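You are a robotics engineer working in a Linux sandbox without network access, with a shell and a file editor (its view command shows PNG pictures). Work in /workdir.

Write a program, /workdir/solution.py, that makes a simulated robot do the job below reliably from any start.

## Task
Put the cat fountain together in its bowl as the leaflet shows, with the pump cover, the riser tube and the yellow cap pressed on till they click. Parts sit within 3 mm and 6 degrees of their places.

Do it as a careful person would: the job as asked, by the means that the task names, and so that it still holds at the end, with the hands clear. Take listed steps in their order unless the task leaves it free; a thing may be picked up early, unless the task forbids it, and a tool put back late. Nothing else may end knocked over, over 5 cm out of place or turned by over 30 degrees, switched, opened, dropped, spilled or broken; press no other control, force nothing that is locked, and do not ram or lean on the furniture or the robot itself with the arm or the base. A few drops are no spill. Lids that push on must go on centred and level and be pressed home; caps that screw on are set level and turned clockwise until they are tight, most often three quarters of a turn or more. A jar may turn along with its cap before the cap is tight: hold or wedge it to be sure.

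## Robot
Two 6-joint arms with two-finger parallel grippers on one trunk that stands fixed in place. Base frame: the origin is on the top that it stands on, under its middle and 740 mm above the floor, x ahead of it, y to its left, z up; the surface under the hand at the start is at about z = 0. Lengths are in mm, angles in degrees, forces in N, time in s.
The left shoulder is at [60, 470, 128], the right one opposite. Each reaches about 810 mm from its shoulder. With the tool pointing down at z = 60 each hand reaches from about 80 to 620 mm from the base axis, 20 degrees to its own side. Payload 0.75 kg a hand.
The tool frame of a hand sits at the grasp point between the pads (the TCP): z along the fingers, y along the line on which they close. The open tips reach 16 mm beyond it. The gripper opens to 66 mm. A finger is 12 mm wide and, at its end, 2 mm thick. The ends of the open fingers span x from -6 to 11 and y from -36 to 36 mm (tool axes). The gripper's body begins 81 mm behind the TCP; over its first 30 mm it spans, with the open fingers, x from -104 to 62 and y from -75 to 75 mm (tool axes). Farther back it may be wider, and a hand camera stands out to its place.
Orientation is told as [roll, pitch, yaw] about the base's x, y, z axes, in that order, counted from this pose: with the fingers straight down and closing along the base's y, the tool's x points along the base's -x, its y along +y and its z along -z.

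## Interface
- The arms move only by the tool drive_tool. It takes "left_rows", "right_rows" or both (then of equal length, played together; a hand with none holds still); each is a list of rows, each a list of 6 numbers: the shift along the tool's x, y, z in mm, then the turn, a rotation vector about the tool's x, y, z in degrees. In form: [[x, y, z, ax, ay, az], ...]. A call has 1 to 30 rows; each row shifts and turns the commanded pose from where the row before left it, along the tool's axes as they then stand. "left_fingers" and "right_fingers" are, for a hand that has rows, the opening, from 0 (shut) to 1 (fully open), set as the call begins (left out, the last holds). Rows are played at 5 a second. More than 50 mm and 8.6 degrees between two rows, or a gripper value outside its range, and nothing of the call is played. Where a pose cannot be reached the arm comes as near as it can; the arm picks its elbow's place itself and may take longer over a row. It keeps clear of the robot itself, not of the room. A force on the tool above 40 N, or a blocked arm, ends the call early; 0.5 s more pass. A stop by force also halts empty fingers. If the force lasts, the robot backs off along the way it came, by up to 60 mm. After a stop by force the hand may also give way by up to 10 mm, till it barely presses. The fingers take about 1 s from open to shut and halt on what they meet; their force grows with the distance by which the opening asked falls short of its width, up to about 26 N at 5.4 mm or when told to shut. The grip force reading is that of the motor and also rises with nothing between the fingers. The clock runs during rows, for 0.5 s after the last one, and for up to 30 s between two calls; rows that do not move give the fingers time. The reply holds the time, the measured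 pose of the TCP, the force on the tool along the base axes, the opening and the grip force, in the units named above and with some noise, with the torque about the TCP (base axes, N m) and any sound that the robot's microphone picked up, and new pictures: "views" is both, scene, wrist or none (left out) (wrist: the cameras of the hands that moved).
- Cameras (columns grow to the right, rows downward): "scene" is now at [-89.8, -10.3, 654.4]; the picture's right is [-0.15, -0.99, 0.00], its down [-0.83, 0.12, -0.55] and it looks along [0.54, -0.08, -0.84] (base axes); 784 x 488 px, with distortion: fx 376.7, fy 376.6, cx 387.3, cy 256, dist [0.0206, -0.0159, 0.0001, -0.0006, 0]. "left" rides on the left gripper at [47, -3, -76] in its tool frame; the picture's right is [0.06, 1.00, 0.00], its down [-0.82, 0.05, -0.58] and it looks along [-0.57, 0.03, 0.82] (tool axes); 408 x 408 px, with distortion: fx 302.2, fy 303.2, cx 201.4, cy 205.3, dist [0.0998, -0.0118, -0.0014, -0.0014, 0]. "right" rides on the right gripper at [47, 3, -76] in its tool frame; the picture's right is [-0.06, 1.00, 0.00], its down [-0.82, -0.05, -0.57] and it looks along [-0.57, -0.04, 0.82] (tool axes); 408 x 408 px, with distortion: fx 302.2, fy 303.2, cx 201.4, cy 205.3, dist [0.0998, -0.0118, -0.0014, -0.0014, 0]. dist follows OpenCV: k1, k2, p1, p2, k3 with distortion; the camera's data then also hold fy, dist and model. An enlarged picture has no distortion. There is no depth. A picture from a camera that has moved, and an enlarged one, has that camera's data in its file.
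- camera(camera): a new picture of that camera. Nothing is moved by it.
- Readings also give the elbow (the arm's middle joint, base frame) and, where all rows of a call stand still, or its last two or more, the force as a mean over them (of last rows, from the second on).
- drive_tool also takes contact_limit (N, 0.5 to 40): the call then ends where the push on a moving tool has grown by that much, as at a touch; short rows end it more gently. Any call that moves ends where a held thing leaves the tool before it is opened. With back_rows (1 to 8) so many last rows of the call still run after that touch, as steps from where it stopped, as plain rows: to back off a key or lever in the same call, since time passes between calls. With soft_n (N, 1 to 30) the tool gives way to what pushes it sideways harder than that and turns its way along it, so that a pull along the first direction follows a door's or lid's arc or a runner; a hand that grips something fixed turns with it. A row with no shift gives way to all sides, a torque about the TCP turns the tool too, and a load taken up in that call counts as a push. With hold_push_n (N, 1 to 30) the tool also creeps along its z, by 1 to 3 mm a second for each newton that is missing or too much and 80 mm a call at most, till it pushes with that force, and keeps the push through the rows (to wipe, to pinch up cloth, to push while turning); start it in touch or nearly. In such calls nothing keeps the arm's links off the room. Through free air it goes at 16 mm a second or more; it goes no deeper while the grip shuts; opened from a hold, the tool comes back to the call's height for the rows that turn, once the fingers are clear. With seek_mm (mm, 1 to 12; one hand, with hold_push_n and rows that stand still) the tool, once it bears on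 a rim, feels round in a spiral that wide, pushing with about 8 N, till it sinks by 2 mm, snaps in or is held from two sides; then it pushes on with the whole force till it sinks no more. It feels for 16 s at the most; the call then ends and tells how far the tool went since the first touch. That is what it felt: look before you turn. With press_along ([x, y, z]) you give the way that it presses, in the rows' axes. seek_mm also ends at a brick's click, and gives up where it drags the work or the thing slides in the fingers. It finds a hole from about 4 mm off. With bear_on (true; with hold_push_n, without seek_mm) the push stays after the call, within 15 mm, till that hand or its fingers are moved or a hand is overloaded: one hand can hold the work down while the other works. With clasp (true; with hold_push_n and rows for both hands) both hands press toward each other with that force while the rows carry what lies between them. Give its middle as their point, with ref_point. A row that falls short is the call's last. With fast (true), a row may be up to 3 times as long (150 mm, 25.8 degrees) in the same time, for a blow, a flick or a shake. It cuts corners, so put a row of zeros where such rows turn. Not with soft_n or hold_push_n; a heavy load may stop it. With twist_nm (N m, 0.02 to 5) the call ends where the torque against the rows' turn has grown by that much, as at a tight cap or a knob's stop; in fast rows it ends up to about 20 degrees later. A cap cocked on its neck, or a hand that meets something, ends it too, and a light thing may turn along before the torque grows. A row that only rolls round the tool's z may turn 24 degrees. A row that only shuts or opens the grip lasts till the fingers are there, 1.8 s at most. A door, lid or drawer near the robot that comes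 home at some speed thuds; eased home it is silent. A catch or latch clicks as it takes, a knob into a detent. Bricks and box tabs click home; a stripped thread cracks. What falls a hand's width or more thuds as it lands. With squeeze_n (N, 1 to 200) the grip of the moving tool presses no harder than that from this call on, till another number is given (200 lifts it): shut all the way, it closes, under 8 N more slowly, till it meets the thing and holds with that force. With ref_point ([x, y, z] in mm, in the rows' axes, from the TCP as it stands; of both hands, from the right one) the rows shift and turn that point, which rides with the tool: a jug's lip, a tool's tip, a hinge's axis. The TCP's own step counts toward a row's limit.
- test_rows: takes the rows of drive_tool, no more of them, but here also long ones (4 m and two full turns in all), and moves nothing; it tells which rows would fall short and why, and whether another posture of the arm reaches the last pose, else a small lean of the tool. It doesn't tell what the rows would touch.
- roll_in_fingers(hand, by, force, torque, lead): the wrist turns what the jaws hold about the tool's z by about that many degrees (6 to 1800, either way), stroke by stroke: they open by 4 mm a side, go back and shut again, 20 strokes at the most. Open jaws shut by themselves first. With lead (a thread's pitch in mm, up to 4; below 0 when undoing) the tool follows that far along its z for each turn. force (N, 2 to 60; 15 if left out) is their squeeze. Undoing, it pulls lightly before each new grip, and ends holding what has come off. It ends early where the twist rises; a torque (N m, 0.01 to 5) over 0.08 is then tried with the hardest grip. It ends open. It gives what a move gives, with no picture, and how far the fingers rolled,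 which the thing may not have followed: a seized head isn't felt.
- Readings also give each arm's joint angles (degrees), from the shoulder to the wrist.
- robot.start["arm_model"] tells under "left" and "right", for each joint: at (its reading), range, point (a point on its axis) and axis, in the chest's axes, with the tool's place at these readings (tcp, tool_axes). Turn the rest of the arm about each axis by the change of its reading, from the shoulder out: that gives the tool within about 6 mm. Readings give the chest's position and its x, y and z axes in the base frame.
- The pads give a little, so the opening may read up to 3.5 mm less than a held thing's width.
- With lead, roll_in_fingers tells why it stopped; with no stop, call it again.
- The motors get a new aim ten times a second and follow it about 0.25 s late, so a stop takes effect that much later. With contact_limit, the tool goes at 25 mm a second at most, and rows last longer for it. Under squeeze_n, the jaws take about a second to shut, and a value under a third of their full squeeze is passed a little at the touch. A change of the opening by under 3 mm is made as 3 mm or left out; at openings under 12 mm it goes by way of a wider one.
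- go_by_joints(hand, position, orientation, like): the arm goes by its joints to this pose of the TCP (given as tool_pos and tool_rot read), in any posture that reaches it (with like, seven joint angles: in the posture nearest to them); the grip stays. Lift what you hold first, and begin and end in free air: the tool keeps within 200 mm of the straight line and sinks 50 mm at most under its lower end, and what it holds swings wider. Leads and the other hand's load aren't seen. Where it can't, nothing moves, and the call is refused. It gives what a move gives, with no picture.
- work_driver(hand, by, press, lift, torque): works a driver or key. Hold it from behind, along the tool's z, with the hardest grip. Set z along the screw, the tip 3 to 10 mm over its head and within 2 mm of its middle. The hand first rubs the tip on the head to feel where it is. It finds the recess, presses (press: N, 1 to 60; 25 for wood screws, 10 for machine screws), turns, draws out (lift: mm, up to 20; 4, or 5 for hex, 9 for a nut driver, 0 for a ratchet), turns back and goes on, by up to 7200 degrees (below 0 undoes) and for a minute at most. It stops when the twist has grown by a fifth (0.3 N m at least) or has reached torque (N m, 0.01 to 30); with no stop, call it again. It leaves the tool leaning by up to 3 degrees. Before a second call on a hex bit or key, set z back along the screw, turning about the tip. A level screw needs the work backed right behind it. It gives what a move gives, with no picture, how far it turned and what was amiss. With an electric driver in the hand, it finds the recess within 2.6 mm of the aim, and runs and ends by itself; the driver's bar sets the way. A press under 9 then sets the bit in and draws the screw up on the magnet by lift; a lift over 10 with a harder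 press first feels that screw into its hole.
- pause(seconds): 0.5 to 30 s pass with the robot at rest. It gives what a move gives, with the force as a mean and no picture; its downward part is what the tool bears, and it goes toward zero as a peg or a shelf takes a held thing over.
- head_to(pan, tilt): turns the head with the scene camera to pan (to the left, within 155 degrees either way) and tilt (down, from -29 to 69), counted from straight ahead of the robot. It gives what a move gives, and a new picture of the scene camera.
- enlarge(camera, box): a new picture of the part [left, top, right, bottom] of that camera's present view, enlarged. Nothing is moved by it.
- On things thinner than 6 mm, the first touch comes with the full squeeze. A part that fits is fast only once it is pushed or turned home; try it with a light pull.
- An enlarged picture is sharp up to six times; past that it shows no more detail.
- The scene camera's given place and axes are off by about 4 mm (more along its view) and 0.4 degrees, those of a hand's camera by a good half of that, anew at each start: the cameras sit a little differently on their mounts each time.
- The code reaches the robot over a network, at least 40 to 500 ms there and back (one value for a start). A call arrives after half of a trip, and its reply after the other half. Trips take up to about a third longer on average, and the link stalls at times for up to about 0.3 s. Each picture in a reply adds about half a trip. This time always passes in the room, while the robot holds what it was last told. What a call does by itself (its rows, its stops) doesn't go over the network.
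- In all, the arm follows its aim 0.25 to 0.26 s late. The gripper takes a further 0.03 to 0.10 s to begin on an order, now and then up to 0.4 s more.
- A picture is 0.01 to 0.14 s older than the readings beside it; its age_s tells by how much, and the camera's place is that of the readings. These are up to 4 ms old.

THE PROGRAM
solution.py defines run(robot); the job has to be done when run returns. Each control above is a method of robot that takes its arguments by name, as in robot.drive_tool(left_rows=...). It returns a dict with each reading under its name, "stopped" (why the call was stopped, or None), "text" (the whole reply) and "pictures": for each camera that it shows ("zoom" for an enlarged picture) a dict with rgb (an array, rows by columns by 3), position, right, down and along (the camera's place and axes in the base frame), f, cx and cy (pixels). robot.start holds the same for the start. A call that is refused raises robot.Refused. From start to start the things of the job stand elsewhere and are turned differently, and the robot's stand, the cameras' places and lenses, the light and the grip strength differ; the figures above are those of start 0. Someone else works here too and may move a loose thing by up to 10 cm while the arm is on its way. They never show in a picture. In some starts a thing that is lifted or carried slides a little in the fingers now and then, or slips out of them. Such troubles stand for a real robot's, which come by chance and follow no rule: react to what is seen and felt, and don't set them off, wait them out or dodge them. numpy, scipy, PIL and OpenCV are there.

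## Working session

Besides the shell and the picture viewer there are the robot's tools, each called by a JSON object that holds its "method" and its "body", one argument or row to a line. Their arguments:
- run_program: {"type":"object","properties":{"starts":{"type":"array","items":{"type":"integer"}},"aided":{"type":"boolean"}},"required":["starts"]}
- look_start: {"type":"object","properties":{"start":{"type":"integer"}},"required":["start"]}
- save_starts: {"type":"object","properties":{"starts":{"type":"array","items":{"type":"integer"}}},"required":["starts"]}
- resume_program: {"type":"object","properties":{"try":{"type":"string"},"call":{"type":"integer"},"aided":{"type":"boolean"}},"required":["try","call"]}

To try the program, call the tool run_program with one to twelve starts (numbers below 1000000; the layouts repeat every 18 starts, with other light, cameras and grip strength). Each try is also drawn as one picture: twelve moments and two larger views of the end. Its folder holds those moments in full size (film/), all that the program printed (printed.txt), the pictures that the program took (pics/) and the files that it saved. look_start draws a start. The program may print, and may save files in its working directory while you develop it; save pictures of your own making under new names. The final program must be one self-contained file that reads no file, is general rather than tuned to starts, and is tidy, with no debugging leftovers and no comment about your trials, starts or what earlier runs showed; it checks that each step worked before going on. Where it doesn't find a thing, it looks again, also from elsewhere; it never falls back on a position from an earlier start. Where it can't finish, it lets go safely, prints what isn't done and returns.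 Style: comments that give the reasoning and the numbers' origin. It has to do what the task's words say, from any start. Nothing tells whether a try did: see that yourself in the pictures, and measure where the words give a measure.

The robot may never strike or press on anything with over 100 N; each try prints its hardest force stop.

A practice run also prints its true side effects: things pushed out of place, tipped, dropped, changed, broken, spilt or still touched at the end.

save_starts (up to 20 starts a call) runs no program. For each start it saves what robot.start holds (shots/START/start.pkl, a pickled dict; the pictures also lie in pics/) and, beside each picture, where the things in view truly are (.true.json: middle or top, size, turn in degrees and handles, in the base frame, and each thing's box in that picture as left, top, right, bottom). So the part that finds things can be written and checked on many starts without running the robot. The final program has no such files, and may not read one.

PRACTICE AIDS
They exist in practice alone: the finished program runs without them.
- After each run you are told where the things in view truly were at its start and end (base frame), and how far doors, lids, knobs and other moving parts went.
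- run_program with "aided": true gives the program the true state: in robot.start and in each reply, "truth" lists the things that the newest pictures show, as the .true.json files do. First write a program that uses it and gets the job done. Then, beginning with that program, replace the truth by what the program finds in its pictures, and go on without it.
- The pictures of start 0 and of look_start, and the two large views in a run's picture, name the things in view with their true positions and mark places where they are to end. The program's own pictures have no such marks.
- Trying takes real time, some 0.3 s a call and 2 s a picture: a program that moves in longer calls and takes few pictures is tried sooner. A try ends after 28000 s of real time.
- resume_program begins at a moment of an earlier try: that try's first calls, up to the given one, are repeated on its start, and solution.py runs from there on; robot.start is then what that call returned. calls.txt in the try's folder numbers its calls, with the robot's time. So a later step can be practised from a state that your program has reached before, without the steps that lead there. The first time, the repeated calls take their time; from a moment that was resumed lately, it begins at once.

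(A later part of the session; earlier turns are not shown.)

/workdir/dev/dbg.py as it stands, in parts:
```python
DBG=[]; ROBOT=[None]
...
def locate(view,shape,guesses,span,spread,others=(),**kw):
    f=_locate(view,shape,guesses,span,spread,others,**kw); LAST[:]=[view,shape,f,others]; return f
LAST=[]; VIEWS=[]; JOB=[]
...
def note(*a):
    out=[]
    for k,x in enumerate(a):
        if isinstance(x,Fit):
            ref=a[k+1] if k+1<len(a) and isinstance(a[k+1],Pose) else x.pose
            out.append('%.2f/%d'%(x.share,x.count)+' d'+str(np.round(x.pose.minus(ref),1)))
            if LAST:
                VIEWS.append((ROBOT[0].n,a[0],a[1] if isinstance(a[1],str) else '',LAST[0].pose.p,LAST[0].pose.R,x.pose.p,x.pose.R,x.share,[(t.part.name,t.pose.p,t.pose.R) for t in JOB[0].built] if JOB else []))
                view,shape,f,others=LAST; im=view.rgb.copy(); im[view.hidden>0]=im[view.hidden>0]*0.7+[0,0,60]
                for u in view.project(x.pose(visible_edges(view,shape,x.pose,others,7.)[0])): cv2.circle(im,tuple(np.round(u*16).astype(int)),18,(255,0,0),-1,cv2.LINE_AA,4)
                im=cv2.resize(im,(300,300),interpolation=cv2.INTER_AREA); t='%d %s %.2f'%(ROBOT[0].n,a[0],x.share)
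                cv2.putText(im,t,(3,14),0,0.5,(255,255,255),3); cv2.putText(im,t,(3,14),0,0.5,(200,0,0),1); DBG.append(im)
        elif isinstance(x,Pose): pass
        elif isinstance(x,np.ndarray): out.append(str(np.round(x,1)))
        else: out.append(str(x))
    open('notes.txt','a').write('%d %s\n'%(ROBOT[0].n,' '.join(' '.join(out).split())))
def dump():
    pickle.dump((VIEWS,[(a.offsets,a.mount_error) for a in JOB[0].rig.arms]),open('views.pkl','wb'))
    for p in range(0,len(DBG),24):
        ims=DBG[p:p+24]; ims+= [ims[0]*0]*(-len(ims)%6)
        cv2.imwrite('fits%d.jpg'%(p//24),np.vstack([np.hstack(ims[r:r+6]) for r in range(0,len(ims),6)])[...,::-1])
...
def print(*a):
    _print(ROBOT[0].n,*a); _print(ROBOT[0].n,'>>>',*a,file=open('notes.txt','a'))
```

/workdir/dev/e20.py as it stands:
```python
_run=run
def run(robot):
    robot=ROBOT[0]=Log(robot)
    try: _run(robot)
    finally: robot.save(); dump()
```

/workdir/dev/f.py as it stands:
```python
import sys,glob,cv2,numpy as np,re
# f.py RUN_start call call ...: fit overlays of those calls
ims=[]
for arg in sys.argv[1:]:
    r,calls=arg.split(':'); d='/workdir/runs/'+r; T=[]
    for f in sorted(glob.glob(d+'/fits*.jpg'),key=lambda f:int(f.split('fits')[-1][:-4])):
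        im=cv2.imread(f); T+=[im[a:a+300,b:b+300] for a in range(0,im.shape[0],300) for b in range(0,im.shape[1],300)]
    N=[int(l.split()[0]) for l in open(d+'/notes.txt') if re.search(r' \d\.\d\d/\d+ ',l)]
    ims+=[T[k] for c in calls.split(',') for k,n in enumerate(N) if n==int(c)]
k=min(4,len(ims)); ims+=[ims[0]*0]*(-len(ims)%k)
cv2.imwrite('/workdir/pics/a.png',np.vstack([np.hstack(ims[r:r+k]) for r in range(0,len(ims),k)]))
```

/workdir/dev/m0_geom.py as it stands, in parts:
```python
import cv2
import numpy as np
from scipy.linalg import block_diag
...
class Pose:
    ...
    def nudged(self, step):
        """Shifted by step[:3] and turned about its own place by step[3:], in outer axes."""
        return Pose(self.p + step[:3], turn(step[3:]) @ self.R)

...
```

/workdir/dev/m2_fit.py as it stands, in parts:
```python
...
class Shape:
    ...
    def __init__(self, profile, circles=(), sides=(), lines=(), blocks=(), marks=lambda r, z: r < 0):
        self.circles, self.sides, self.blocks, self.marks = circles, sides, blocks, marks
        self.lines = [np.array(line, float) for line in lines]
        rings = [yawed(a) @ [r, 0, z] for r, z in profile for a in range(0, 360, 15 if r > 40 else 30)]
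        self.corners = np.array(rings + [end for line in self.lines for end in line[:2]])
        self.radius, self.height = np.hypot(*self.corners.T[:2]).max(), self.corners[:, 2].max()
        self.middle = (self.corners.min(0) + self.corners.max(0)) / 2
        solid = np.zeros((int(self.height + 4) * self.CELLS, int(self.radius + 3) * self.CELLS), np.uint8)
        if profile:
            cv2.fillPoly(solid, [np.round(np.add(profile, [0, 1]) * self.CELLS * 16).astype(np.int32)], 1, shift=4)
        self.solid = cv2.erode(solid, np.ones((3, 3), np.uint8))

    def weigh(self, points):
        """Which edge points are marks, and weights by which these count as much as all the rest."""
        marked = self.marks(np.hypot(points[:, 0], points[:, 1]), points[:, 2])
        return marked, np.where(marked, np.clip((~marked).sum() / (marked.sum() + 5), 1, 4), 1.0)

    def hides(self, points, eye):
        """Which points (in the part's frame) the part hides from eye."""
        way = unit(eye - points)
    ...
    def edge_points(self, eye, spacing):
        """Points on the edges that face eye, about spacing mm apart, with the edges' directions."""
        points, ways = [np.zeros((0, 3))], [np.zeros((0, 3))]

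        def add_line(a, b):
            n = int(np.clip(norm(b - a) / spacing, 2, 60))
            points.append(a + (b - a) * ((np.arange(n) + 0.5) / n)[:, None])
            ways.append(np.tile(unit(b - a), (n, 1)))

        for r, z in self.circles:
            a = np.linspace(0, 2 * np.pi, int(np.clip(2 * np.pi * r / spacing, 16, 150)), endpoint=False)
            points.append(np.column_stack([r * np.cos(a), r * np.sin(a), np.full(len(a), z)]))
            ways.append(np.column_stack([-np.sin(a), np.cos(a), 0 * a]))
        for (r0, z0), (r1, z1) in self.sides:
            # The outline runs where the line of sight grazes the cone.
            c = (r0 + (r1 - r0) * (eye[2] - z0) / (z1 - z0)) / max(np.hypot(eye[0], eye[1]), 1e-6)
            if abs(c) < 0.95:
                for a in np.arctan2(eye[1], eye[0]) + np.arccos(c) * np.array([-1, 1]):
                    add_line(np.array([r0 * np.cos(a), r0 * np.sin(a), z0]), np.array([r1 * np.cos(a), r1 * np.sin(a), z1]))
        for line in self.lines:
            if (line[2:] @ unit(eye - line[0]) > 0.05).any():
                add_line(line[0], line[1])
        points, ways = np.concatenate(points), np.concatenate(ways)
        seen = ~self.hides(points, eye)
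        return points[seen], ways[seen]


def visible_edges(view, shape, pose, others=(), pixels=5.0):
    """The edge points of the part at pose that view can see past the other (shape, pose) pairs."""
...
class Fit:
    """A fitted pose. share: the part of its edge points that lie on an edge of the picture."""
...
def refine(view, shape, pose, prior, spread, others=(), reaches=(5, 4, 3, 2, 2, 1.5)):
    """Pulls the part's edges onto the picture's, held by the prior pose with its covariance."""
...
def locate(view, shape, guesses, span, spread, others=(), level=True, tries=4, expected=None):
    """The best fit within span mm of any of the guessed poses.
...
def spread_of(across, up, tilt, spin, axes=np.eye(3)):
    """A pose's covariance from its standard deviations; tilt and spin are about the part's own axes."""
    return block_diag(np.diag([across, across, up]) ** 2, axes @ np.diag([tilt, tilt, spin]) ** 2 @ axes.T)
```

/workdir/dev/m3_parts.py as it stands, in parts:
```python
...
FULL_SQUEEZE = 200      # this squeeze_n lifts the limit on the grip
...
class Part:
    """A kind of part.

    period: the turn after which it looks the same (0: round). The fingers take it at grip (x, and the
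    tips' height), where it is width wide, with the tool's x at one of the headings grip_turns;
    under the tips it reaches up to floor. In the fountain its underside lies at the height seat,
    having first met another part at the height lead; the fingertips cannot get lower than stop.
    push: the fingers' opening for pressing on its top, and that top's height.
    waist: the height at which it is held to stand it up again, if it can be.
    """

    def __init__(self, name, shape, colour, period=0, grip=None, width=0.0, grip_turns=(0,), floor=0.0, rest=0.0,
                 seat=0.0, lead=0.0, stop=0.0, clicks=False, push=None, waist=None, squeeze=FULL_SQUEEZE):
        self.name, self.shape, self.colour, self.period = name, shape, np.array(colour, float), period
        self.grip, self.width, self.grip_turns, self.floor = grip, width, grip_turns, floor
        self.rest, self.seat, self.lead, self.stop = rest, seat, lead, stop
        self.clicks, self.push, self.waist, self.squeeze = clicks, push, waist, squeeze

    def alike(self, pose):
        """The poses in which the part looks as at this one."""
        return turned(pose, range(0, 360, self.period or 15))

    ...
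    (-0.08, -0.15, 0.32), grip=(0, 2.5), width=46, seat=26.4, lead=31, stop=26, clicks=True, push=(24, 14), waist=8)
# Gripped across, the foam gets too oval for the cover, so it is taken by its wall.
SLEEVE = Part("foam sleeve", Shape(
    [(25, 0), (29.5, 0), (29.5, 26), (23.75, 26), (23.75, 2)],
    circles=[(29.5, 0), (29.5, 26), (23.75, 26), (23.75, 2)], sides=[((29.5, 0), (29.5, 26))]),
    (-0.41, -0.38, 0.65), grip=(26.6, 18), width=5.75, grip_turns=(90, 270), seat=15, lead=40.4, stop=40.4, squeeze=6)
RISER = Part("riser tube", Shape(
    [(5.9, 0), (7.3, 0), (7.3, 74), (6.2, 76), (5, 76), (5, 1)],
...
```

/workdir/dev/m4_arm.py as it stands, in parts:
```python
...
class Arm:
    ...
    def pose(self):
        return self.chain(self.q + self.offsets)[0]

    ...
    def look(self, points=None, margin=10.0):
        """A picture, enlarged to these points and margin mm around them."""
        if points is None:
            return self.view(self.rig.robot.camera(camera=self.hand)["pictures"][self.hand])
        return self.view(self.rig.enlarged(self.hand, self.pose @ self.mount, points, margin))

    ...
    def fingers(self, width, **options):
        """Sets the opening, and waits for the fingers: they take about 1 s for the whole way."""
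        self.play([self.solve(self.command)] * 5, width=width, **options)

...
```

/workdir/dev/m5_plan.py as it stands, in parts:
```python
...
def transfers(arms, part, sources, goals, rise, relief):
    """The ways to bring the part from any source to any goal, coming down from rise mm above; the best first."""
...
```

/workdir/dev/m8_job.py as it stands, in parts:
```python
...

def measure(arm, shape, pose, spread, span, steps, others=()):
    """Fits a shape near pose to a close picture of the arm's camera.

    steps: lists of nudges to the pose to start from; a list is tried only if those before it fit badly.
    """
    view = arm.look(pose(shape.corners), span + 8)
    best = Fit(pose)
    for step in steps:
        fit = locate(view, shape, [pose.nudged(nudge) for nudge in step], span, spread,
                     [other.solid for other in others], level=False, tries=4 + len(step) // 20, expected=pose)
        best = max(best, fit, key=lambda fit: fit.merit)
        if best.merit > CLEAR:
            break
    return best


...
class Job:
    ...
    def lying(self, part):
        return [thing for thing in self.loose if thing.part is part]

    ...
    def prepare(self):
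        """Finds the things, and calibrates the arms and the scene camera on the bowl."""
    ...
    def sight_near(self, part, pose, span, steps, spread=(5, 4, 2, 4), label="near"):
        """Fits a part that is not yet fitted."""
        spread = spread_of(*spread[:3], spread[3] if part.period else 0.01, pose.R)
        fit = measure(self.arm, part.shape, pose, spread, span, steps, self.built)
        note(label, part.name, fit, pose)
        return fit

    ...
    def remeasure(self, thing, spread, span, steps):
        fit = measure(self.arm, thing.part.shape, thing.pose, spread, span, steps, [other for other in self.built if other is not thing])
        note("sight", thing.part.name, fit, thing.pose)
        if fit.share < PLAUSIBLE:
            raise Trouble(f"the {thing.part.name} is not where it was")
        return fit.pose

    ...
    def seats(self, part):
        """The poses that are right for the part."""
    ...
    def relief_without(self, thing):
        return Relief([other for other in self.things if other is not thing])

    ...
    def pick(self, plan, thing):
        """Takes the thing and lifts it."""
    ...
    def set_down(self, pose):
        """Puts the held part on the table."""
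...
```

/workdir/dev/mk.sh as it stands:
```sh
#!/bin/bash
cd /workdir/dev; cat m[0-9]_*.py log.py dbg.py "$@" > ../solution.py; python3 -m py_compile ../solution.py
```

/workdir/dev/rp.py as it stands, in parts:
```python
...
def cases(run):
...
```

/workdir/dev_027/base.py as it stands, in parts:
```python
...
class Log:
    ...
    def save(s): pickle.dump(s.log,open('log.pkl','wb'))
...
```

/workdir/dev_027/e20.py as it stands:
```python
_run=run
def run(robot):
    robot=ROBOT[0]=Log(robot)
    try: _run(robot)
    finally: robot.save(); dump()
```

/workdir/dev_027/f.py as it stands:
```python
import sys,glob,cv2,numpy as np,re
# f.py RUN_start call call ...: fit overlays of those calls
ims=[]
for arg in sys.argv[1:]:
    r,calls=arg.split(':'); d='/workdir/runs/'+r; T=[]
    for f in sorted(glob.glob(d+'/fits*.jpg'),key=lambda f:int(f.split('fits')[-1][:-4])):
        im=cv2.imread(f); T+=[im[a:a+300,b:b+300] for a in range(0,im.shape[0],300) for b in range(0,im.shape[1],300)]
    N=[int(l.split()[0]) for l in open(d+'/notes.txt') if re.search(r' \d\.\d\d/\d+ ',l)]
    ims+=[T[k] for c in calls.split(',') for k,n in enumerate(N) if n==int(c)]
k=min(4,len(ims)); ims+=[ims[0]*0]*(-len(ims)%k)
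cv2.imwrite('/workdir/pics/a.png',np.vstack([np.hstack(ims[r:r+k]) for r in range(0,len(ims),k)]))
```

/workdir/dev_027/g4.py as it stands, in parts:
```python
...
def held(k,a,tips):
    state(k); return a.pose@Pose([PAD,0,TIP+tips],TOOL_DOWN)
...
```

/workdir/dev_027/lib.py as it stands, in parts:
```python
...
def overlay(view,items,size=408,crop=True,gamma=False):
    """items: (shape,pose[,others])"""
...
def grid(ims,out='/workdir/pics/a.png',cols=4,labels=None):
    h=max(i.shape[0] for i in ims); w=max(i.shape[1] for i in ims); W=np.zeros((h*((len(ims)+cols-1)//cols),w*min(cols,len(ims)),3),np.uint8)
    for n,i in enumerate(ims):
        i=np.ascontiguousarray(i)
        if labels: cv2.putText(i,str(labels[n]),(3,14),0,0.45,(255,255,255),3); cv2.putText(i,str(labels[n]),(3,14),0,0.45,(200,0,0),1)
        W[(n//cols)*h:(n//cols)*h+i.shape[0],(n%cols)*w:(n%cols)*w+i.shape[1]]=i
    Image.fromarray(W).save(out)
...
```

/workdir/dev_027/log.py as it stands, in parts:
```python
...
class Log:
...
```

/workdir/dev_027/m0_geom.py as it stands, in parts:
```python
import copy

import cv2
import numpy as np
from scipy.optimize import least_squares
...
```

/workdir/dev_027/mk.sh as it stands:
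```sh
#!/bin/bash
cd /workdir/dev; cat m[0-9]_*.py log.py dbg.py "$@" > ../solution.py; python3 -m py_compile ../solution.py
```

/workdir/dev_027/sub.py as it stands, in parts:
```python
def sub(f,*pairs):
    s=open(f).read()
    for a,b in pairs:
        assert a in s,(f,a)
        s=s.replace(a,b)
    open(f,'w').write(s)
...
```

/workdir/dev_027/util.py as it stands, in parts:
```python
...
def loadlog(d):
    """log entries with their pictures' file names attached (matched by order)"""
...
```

View /workdir/pics/a.png

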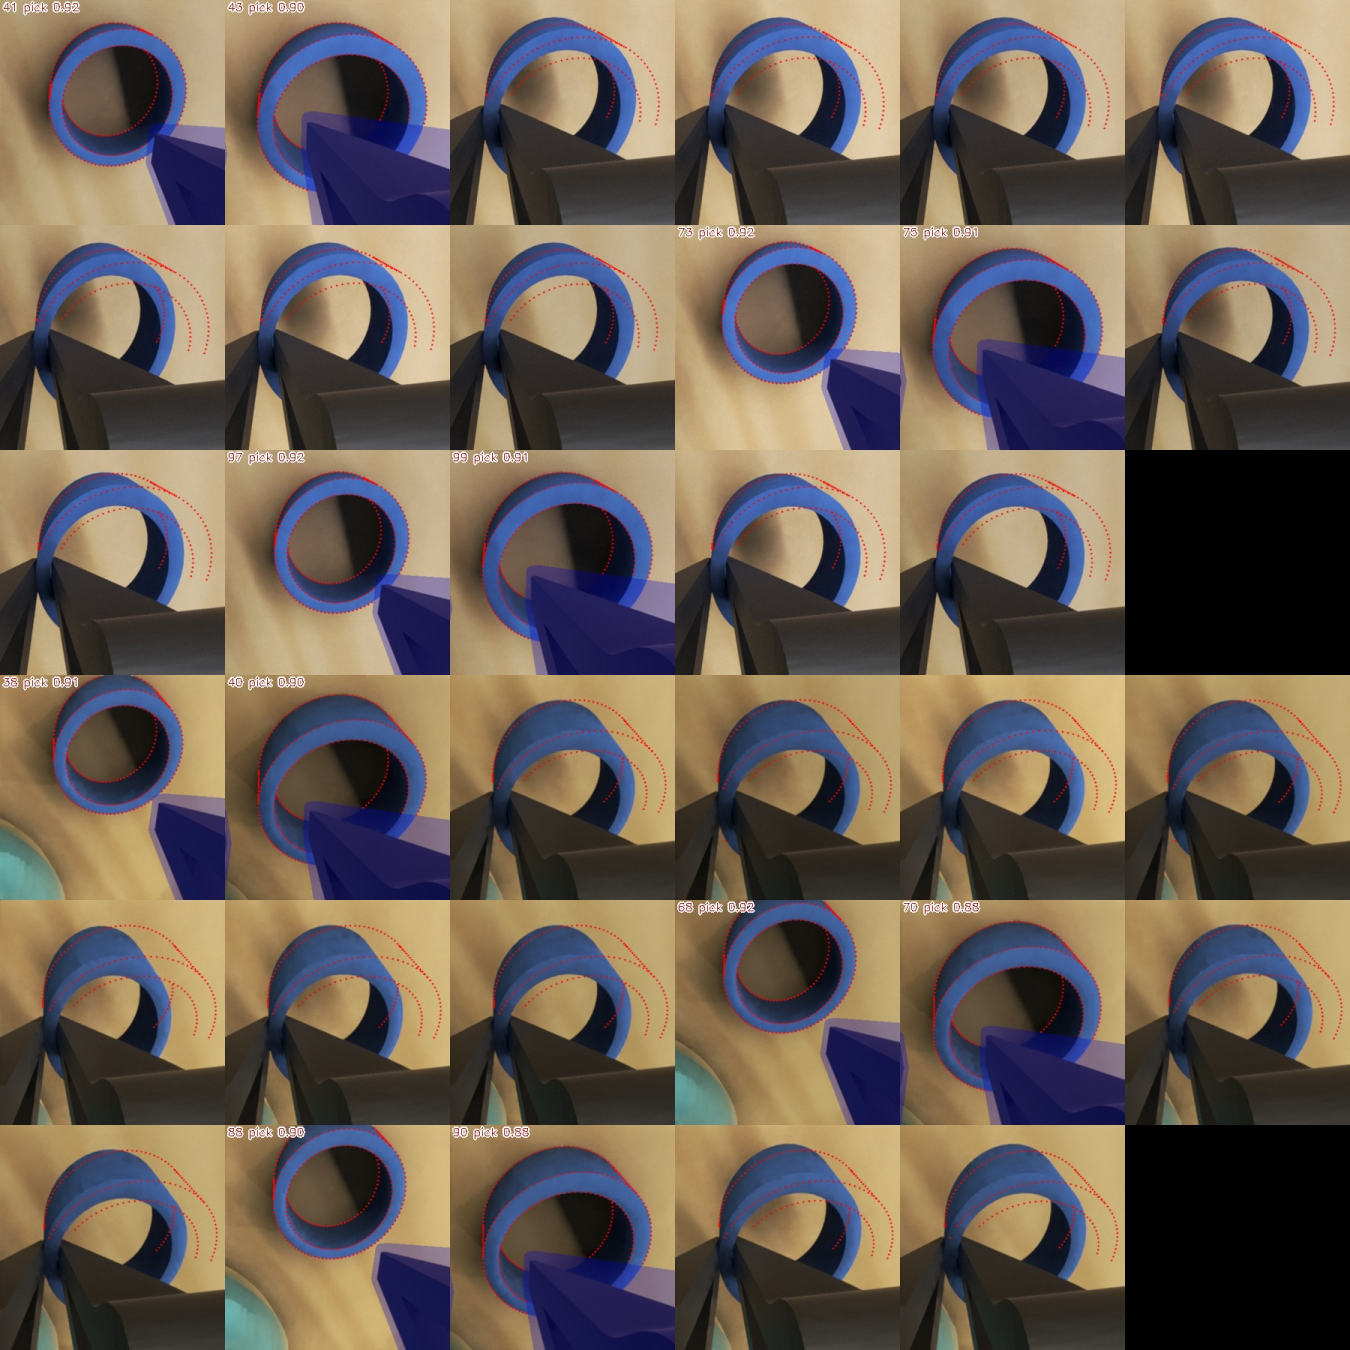

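```bash
cd /workdir/dev; cat > /tmp/p.py <<'EOF'
from sub import *
sub('m0_geom.py',("import cv2\n","import copy\n\nimport cv2\n"))
sub('m2_fit.py',
("""        self.solid = cv2.erode(solid, np.ones((3, 3), np.uint8))
""","""        self.solid = cv2.erode(solid, np.ones((3, 3), np.uint8))
        self.stretch, self.anchor = np.ones(3), np.zeros(3)

    def squashed(self, share, anchor):
        \"\"\"The shape pressed together along x, toward x = anchor, to this share of its width.\"\"\"
        shape = copy.copy(self)
        shape.stretch, shape.anchor = np.array([share, 1, 1]), np.array([anchor, 0, 0])
        return shape
"""),
("""        points, ways = [np.zeros((0, 3))], [np.zeros((0, 3))]

        def""","""        points, ways = [np.zeros((0, 3))], [np.zeros((0, 3))]
        eye = self.anchor + (eye - self.anchor) / self.stretch

        def"""),
("        return points[seen], ways[seen]\n\n\ndef visible","        return self.anchor + (points[seen] - self.anchor) * self.stretch, ways[seen] * self.stretch\n\n\ndef visible"))
sub('m3_parts.py',
("""waist=None, squeeze=FULL_SQUEEZE):""","""waist=None, squeeze=FULL_SQUEEZE, squashes=(1,)):"""),
("""        self.clicks, self.push, self.waist, self.squeeze = clicks, push, waist, squeeze
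""","""        self.clicks, self.push, self.waist, self.squeeze = clicks, push, waist, squeeze
        self.held_shapes = [shape.squashed(share, grip[0]) for share in squashes] if grip else []
"""),
("""    waist: the height at which it is held to stand it up again, if it can be.
""","""    waist: the height at which it is held to stand it up again, if it can be.
    squashes: the shares of its width that it may show in the fingers.
"""),
("# Gripped across, the foam gets too oval for the cover, so it is taken by its wall.","# The foam is taken by its wall: gripped across it bears too little force to go on straight."),
("seat=15, lead=40.4, stop=40.4, squeeze=6)","seat=15, lead=40.4, stop=40.4,\n    squeeze=5, squashes=np.arange(0.7, 1.0, 0.025))"))
sub('m8_job.py',
("def measure(arm, shape, pose, spread, span, steps, others=()):\n    \"\"\"Fits a shape near pose","def measure(arm, shapes, pose, spread, span, steps, others=()):\n    \"\"\"Fits the best of the shapes near pose"),
("""    view = arm.look(pose(shape.corners), span + 8)
    best = Fit(pose)
    for step in steps:
        fit = locate(view, shape, [pose.nudged(nudge) for nudge in step], span, spread,
                     [other.solid for other in others], level=False, tries=4 + len(step) // 20, expected=pose)
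        best = max(best, fit, key=lambda fit: fit.merit)
""","""    view = arm.look(pose(shapes[0].corners), span + 8)
    best = Fit(pose)
    for step in steps:
        for shape in shapes:
            fit = locate(view, shape, [pose.nudged(nudge) for nudge in step], span, spread,
                         [other.solid for other in others], level=False, tries=4 + len(step) // 20, expected=pose)
            best = max(best, fit, key=lambda fit: fit.merit)
"""),
("fit = measure(self.arm, part.shape, pose, spread, span, steps, self.built)","fit = measure(self.arm, part.held_shapes if self.held else [part.shape], pose, spread, span, steps, self.built)"),
("fit = measure(self.arm, thing.part.shape, thing.pose,","fit = measure(self.arm, [thing.part.shape], thing.pose,"))
sub('dbg.py',("LAST[:]=[view,shape,f,others]; return f","f.dbg=[view,shape,f,others]; return f"),
("            if LAST:\n","            LAST=getattr(x,'dbg',None)\n            if LAST and LAST[1].stretch[0]<1: out.append('sq%.2f'%LAST[1].stretch[0])\n            if LAST:\n"))
EOF
PYTHONPATH=. python3 /tmp/p.py
cat > e21.py <<'EOF'
def run(robot):
    robot=ROBOT[0]=Log(robot)
    try:
        job=Job(robot); job.prepare()
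        _ch=job.check_hold
        def ch():
            before=job.arm.pose@job.held.pose
            _ch(); pose=job.arm.pose@job.held.pose
            t=[t for t in robot.log[-1][2].get('truth',[]) if t['name']=='foam sleeve']
            print(job.arm.width,before(SLEEVE.shape.middle),pose(SLEEVE.shape.middle),round(pose.tilt,1),[(x['centre'],x.get('tilt')) for x in t])
        job.check_hold=ch
        DBG.clear()
        for s in (1,2,3,4):
            thing=job.lying(SLEEVE)[0]
            plans=transfers(job.rig.arms,SLEEVE,SLEEVE.alike(thing.pose),job.seats(SLEEVE),50,job.relief_without(thing))
            plan=plans[(s-1)*7]
            job.pick(plan,thing)
            job.set_down(plan.source)
    except Trouble as t: print('END',t)
    finally: robot.save(); dump()
EOF
./mk.sh e21.py
```

```text
(no output)
```

{"method": "run_program", "body": {
  "starts": [49,50],
  "aided": true
}}

```text
start 49: the program ran to its end; ended at 256 s after 120 calls; force stops 0; side effects: none; picture: runs/031_start49/film.png
truly, at the start (base frame, mm): fountain bowl middle [329.0, -148.0, 36.0], turned -95.0 degrees; fountain pump middle [427.0, -596.0, 11.0], turned 115.0 degrees; impeller middle [90.0, 212.0, 11.0], turned 124.0 degrees; foam sleeve middle [168.0, -126.0, 13.0], turned 44.0 degrees; filter carrier middle [349.0, 58.0, 11.0], turned -77.0 degrees; filter cartridge middle [236.0, -580.0, 10.0], turned 44.0 degrees; filter cartridge middle [318.0, 237.0, 10.0], turned -3.0 degrees; drinking dish middle [396.0, -382.0, 11.0], turned 8.0 degrees; fountain flower middle [176.0, -251.0, 9.0], turned -170.0 degrees; pump cover middle [90.0, -257.0, 12.0], turned 133.0 degrees; riser tube middle [147.0, 140.0, 50.0], turned -58.0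 degrees; bubbler cap middle [461.0, 261.0, 8.0], turned 28.0 degrees; drying holder middle [161.0, 118.0, 14.0], turned -58.0 degrees; leaflet middle [610.0, -223.0, 133.0], turned -89.0 degrees
truly, at the end (base frame, mm): fountain bowl middle [329.0, -148.0, 36.0], turned -95.0 degrees; fountain pump middle [427.0, -596.0, 11.0], turned 115.0 degrees; impeller middle [90.0, 212.0, 11.0], turned 124.0 degrees; foam sleeve middle [169.0, -124.0, 13.0], turned 49.0 degrees; filter carrier middle [349.0, 58.0, 11.0], turned -77.0 degrees; filter cartridge middle [236.0, -580.0, 10.0], turned 44.0 degrees; filter cartridge middle [318.0, 237.0, 10.0], turned -3.0 degrees; drinking dish middle [396.0, -382.0, 11.0], turned 8.0 degrees; fountain flower middle [176.0, -251.0, 9.0], turned -170.0 degrees; pump cover middle [90.0, -257.0, 12.0], turned 133.0 degrees; riser tube middle [147.0, 140.0, 50.0], turned -58.0 degrees; bubbler cap middle [461.0, 261.0, 8.0], turned 28.0 degrees; drying holder middle [161.0, 118.0, 14.0], turned -58.0 degrees; leaflet middle [610.0, -223.0, 133.0], turned -89.0 degrees
46 5.0 [ 167.5  -125.34   38.32] [ 166.33 -127.36   37.92] 0.5 [([168.0, -128.0, 38.0], 0)]
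51 5.0 [ 166.23 -125.82   54.4 ] [ 166.3  -125.46   53.99] 0.1 [([168.0, -126.0, 55.0], 0)]
68 4.6 [ 169.45 -124.73   38.84] [ 169.46 -125.15   38.11] 0.2 [([170.0, -126.0, 38.0], 0)]
73 4.6 [ 168.81 -124.71   53.66] [ 168.84 -124.45   53.2 ] 0.3 [([169.0, -125.0, 54.0], 0)]
89 4.6 [ 168.81 -124.73   38.24] [ 167.78 -124.26   38.66] 0.7 [([168.0, -125.0, 38.0], 1)]
94 4.6 [ 169.01 -124.11   54.78] [ 169.03 -124.21   54.63] 0.3 [([169.0, -124.0, 54.0], 0)]
111 5.0 [ 169.16 -122.1    38.86] [ 170.48 -122.35   37.16] 0.6 [([171.0, -123.0, 38.0], 0)]
116 5.0 [ 168.69 -123.1    53.55] [ 168.55 -122.34   53.43] 0.1 [([169.0, -123.0, 54.0], 1)]

start 50: the program ran to its end; ended at 251 s after 126 calls; force stops 0; side effects: none; picture: runs/031_start50/film.png
truly, at the start (base frame, mm): fountain bowl middle [401.0, -11.0, 36.0], turned -94.0 degrees; fountain pump middle [48.0, -280.0, 11.0], turned -65.0 degrees; impeller middle [506.0, 370.0, 11.0], turned 163.0 degrees; foam sleeve middle [251.0, -46.0, 13.0], turned 179.0 degrees; filter carrier middle [390.0, 178.0, 11.0], turned -88.0 degrees; filter cartridge middle [526.0, -402.0, 10.0], turned -40.0 degrees; filter cartridge middle [358.0, 420.0, 10.0], turned 69.0 degrees; drinking dish middle [415.0, -205.0, 11.0], turned -90.0 degrees; fountain flower middle [247.0, -233.0, 9.0], turned -176.0 degrees; pump cover middle [295.0, -394.0, 12.0], turned -162.0 degrees; riser tube middle [209.0, 192.0, 50.0], turned -61.0 degrees; bubbler cap middle [112.0, 248.0, 8.0], turned 158.0 degrees; drying holder middle [222.0, 169.0, 14.0], turned -61.0 degrees; leaflet middle [619.0, 109.0, 133.0], turned -88.0 degrees
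truly, at the end (base frame, mm): fountain bowl middle [401.0, -11.0, 36.0], turned -94.0 degrees; fountain pump middle [48.0, -280.0, 11.0], turned -65.0 degrees; impeller middle [506.0, 370.0, 11.0], turned 163.0 degrees; foam sleeve middle [249.0, -48.0, 13.0], turned -177.0 degrees; filter carrier middle [390.0, 178.0, 11.0], turned -88.0 degrees; filter cartridge middle [526.0, -402.0, 10.0], turned -40.0 degrees; filter cartridge middle [358.0, 420.0, 10.0], turned 69.0 degrees; drinking dish middle [415.0, -205.0, 11.0], turned -90.0 degrees; fountain flower middle [247.0, -233.0, 9.0], turned -176.0 degrees; pump cover middle [295.0, -394.0, 12.0], turned -162.0 degrees; riser tube middle [209.0, 192.0, 50.0], turned -61.0 degrees; bubbler cap middle [112.0, 248.0, 8.0], turned 158.0 degrees; drying holder middle [222.0, 169.0, 14.0], turned -61.0 degrees; leaflet middle [619.0, 109.0, 133.0], turned -88.0 degrees
53 4.2 [251.14 -45.73  36.82] [250.64 -47.16  36.94] 0.8 [([250.0, -47.0, 37.0], 0)]
58 4.2 [249.93 -48.21  52.66] [250.04 -47.92  52.41] 0.5 [([250.0, -48.0, 52.0], 1)]
72 4.5 [250.06 -47.13  38.06] [249.94 -47.89  37.76] 0.6 [([250.0, -48.0, 38.0], 0)]
77 4.5 [249.57 -47.08  52.64] [250.17 -46.88  52.26] 0.2 [([249.0, -47.0, 52.0], 1)]
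96 4.5 [249.29 -46.98  37.43] [249.17 -47.41  34.55] 0.4 [([248.0, -47.0, 37.0], 1)]
101 4.5 [249.02 -49.29  52.92] [249.12 -49.18  52.47] 0.4 [([248.0, -49.0, 56.0], 1)]
117 4.8 [249.58 -48.88  37.88] [249.91 -49.01  38.61] 1.1 [([250.0, -48.0, 37.0], 1)]
122 4.8 [248.03 -49.68  53.14] [248.25 -49.33  52.37] 0.1 [([248.0, -49.0, 52.0], 1)]
```

```bash
cd /workdir; grep -h hold runs/031_start*/notes.txt; cd dev; python3 f.py 031_start49:46,51,111,116 031_start50:53,96,101,117
```

```text
46 hold foam sleeve 0.58/224 d[-1.1 -2.1 -0.4 -0.2 -0.4 -0. ] sq0.83
51 hold foam sleeve 0.61/221 d[ 0.1 0.4 -0.4 0.2 -0.1 -0. ] sq0.83
68 hold foam sleeve 0.73/200 d[-0. -0.3 -0.7 0.3 0.1 -0. ] sq0.83
73 hold foam sleeve 0.66/203 d[ 0. 0.3 -0.5 -0. 0. 0. ] sq0.83
89 hold foam sleeve 0.79/199 d[-1. 0.4 0.4 -0.4 0.1 0. ] sq0.83
94 hold foam sleeve 0.81/199 d[ 0. -0.1 -0.1 0.1 0.1 0. ] sq0.83
111 hold foam sleeve 0.66/222 d[ 1.4 -0.1 -1.7 0.7 -0.2 0. ] sq0.83
116 hold foam sleeve 0.74/222 d[-0.2 0.8 -0.1 -0. 0.1 -0. ] sq0.83
53 hold foam sleeve 0.70/212 d[-0.5 -1.2 0.1 0.8 -0.1 0. ] sq0.78
58 hold foam sleeve 0.68/212 d[ 0.1 0.3 -0.2 0. -0. 0. ] sq0.78
72 hold foam sleeve 0.71/209 d[-0.1 -0.6 -0.3 0.6 -0. 0. ] sq0.78
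77 hold foam sleeve 0.65/206 d[ 0.6 0.3 -0.4 0.3 -0. 0. ] sq0.78
96 hold foam sleeve 0.68/214 d[-0.2 -0.5 -2.9 -0.3 0.3 0. ] sq0.78
101 hold foam sleeve 0.69/217 d[ 0.1 0.1 -0.5 0. 0.1 -0. ] sq0.78
117 hold foam sleeve 0.74/213 d[ 0.3 0.1 0.7 1.1 -0.1 0. ] sq0.80
122 hold foam sleeve 0.72/209 d[ 0.2 0.3 -0.8 -0. -0. 0. ] sq0.78Traceback (most recent call last):
  File "/workdir/dev/f.py", line 9, in <module>
    ims+=[T[k] for c in calls.split(',') for k,n in enumerate(N) if n==int(c)]
          ~^^^
IndexError: list index out of range
```

View /workdir/pics/a.png

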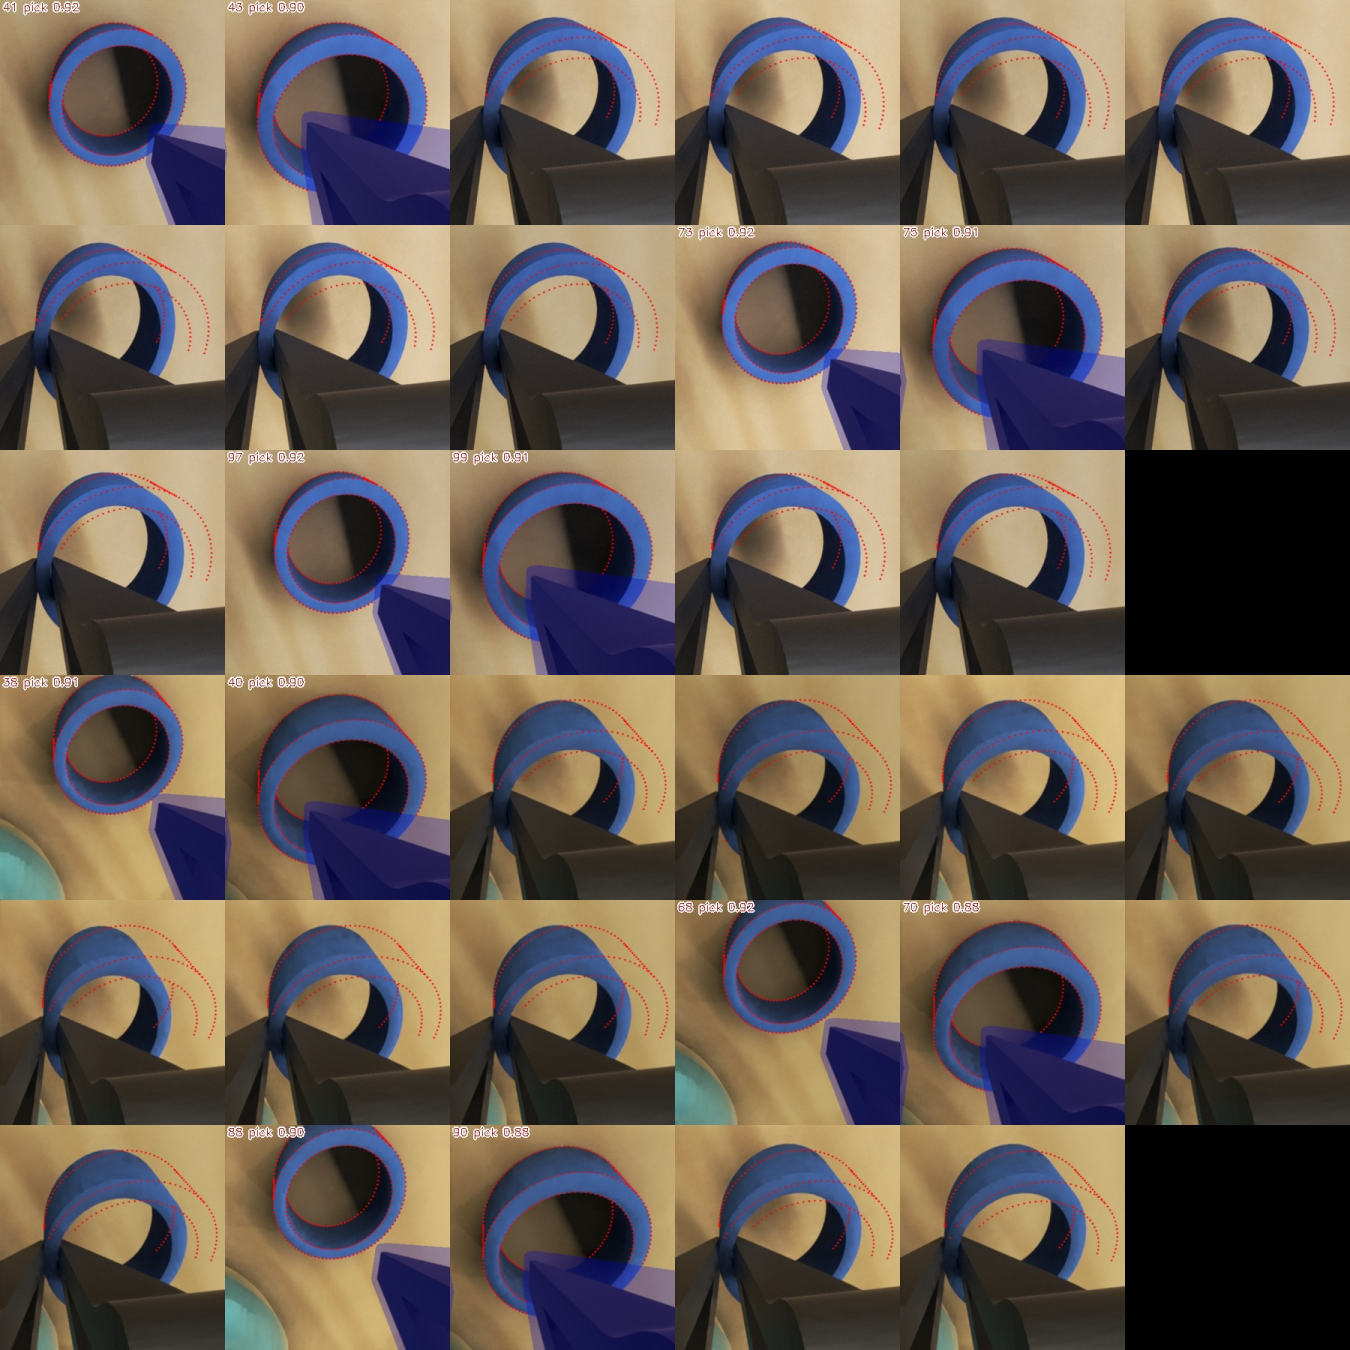

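```bash
cd /workdir/dev; cat rp.py; cat util.py
```

```text
# replays the measurements of runs with the present code: rp.py [-k kind,part] run...
from lib import *
import lib,sys,re,time
ALL=[BOWL,PUMP,IMPELLER,COVER,SLEEVE,RISER,CARRIER,CARTRIDGE,DISH,FLOWER,CAP]; BY={p.name:p for p in ALL}
def cases(run):
    log=loadlog(run); V,cal=pickle.load(open('/workdir/runs/'+run+'/views.pkl','rb')); rig=rig_of(log,cal)
    D={}
    for l in open('/workdir/runs/'+run+'/notes.txt'):
        m=re.match(r'(\d+) (\w+) .*?\d\.\d\d/\d+ d\[(.*?)\]',l)
        if m: D[int(m[1]),m[2]]=np.array(m[3].split(),float)
    prev=None
    for n,kind,name,cp,cR,fp,fR,share,built in V:
        if kind not in ('pick','hold','sight','inspect'): continue
        j=n
        while 'left_tool_pos' not in log[j][2]: j-=1
        arm=[a for a in rig.arms if a.hand==log[n][1]['camera']][0]; arm.take(dict(log[j][2],pictures={}))
        d=D[n,kind]; fit=Pose(fp,fR); ref=Pose(fp-d[:3],turn(-d[3:])@fR)
        def look(points=None,margin=0,arm=arm,n=n,cp=cp,cR=cR):
            v=arm.view(loadpic(log[n][2]['pictures']['zoom']['file'])); v.pose=Pose(cp,cR); return v
        arm.look=look
        job=Job.__new__(Job); job.rig=rig; job.arm=arm; job.built=[Thing(BY[a],Pose(p,R)) for a,p,R in built]; job.loose=[]
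        yield n,kind,BY[name],job,ref,fit,share,(kind=='pick' and prev!='pick')
        prev=kind
def redo(kind,part,job,ref,first):
    out=[]; lib.note=lambda *a:out.extend(x for x in a if isinstance(x,Fit))
    try:
        if kind=='pick': job.loose=[Thing(part,ref)]; job.sight_loose(job.loose[0],14 if first else 4)
        elif kind=='hold': job.held=Thing(part,job.arm.pose.inv()@ref); job.check_hold()
        elif kind=='inspect': job.inspect(part,ref)
        else:
            t=job.last(part); t.pose=ref
            job.sight_frame(t) if part in (BOWL,DISH) else job.sight_under(t)
    except Trouble: pass
    return out[0]
if __name__=='__main__':
    S={}; args=sys.argv[1:]; only=args.pop(0)[1:].split(',') if args[0][0]=='-' else None
    for run in args:
        for n,kind,part,job,ref,old,share,first in cases(run):
            if only and not any(o in part.name for o in only): continue
            f=redo(kind,part,job,ref,first); S.setdefault((part.name,kind),[]).append((share,f.share))
            if norm(f.pose(part.shape.middle)-old(part.shape.middle))>1.5 or norm(f.pose.minus(old)[3:])>2.5 or f.share<0.42:
                print(run,n,kind,part.name,'%.2f'%share,old.minus(ref).round(1),'-> %.2f'%f.share,f.pose.minus(ref).round(1))
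    for k,v in sorted(S.items()):
        v=np.array(v); print(*k,len(v),np.percentile(v[:,0],[10,50]).round(2),np.percentile(v[:,1],[10,50]).round(2),end=' | ')
import glob,json,os,pickle,numpy as np
from PIL import Image
np.set_printoptions(suppress=True,precision=2,linewidth=200)
def loadpic(f):
    p=json.load(open(f[:-4]+'.json')); p['rgb']=np.array(Image.open(f).convert('RGB')); return p
def rundir(n): return glob.glob(f'/workdir/runs/{n:03d}_*')[0]
def pic(n,k,cam='*'): return loadpic(glob.glob(rundir(n)+f'/pics/{k:03d}_{cam}.png')[0])
def truth(s): 
    return json.load(open(f'/workdir/shots/{s%18}/pics/000_scene.true.json'))['things']
def loadlog(d):
    """log entries with their pictures' file names attached (matched by order)"""
    if not d.startswith('/'): d='/workdir/runs/'+d
    log=pickle.load(open(d+'/log.pkl','rb'))
    files={}
    for f in sorted(glob.glob(d+'/pics/*.png'),key=lambda f:int(os.path.basename(f).split('_')[0])): files.setdefault(os.path.basename(f)[:-4].split('_')[1],[]).append(f)
    for n,kw,r in log:
        for c,P in r.get('pictures',{}).items():
            P['file']=files[c].pop(0) if files.get(c) else None
    return log
```

```bash
cd /workdir/dev; cat > s4.py <<'EOF'
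from rp import *
ims=[]
for run in ('031_start49','031_start50'):
    log=loadlog(run)
    for n,kind,part,job,ref,old,share,first in cases(run):
        if kind!='hold': continue
        v=job.arm.look(); best=None
        for sx in np.arange(.74,.86,.015):
            for sy in (1,1.03,1.06,1.09,1.12):
                for sz in (1,1.04,1.08,1.12):
                    sh=part.shape.squashed(sx,26.6); sh.stretch=np.array([sx,sy,sz]); sh.anchor=np.array([26.6,0,13])
                    f=refine(v,sh,old,old,spread_of(2,3,2,0.01,old.R))
                    if best is None or f.share>best[0].share: best=(f,sh)
        f,sh=best; t=[t['centre'] for t in log[n][2]['truth'] if t['name']=='foam sleeve'][0]
        print(n,'%.2f -> %.2f'%(share,f.share),sh.stretch,old.R.T@(old(part.shape.middle)-t),old.R.T@(f.pose(part.shape.middle)-t),round(f.pose.tilt,1),flush=True)
        ims.append(overlay(v,[(sh,f.pose)],300))
grid(ims[::2])
EOF
python3 s4.py
```

```text
46 0.58 -> 0.59 [0.83 1.   1.  ] [-1.78  0.18 -0.07] [-1.62  0.22 -0.28] 0.6
51 0.61 -> 0.61 [0.83 1.   1.  ] [-1.78  0.08 -1.01] [-1.55  0.08 -1.05] 0.1
68 0.73 -> 0.74 [0.85 1.03 1.  ] [ 0.3  -0.96  0.11] [ 0.31 -2.1  -1.68] 0.5
73 0.66 -> 0.67 [0.85 1.03 1.  ] [ 0.01 -0.57 -0.8 ] [ 0.01 -1.71 -2.6 ] 0.6
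89 0.79 -> 0.82 [0.85 1.03 1.  ] [0.76 0.03 0.67] [ 0.8  -1.14 -1.05] 0.4
94 0.81 -> 0.84 [0.85 1.03 1.  ] [-0.21  0.02  0.63] [-0.18 -1.14 -1.1 ] 0.5
111 0.66 -> 0.69 [0.85 1.03 1.  ] [ 0.48  0.67 -0.85] [ 0.69  1.79 -2.73] 1.1
116 0.74 -> 0.77 [0.85 1.03 1.  ] [ 0.52  0.61 -0.57] [ 0.66  1.78 -2.61] 0.3
53 0.70 -> 0.77 [0.79 1.   1.08] [ 0.63  0.18 -0.06] [ 0.62  0.82 -2.13] 1.2
58 0.68 -> 0.78 [0.79 1.   1.08] [-0.01  0.08  0.41] [-0.03  0.72 -1.72] 0.2
72 0.71 -> 0.77 [0.8  1.03 1.12] [-0.11  0.03 -0.24] [-0.02  1.53 -4.41] 0.9
77 0.65 -> 0.74 [0.77 1.   1.12] [0.74 0.91 0.26] [ 0.68  0.88 -0.52] 0.7
96 0.68 -> 0.71 [0.79 1.03 1.  ] [-1.12 -0.55 -2.45] [-1.02 -1.58 -3.15] 0.6
101 0.69 -> 0.75 [0.79 1.03 1.  ] [-0.91 -0.69 -3.53] [-0.82 -1.74 -4.22] 0.3
117 0.74 -> 0.81 [0.82 1.   1.04] [-0.09 -0.97  1.63] [-0.06 -0.21 -0.48] 1.2
122 0.72 -> 0.80 [0.8  1.   1.08] [ 0.25 -0.33  0.37] [ 0.25  1.07 -3.47] 0.1
```

View /workdir/pics/a.png

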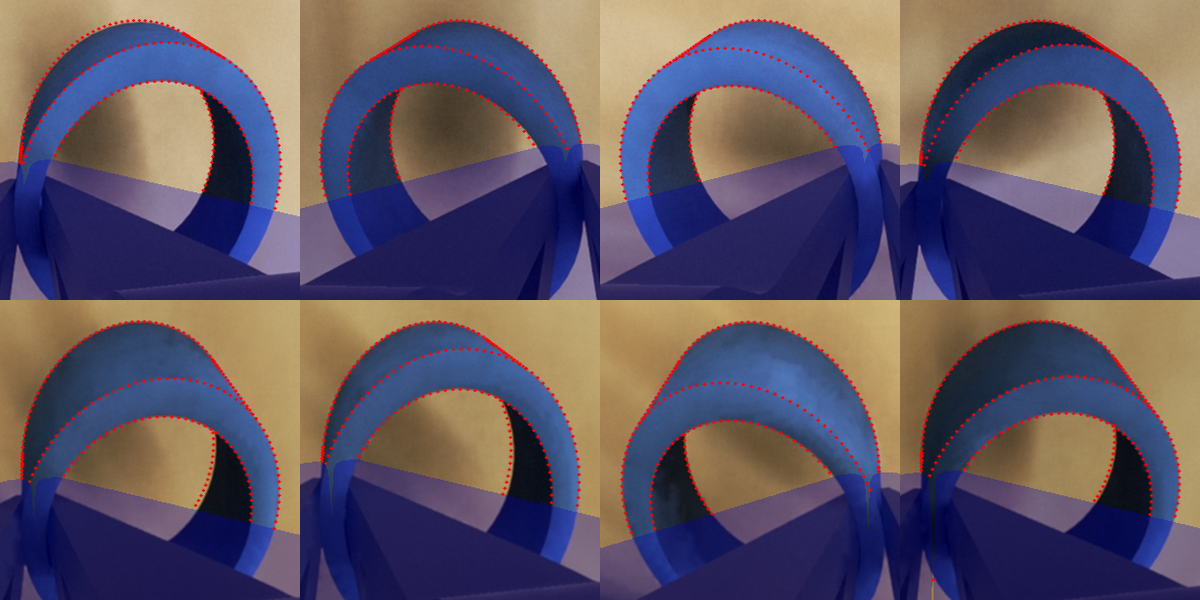

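```bash
cd /workdir/dev; ./mk.sh e20.py
```

```text
(no output)
```

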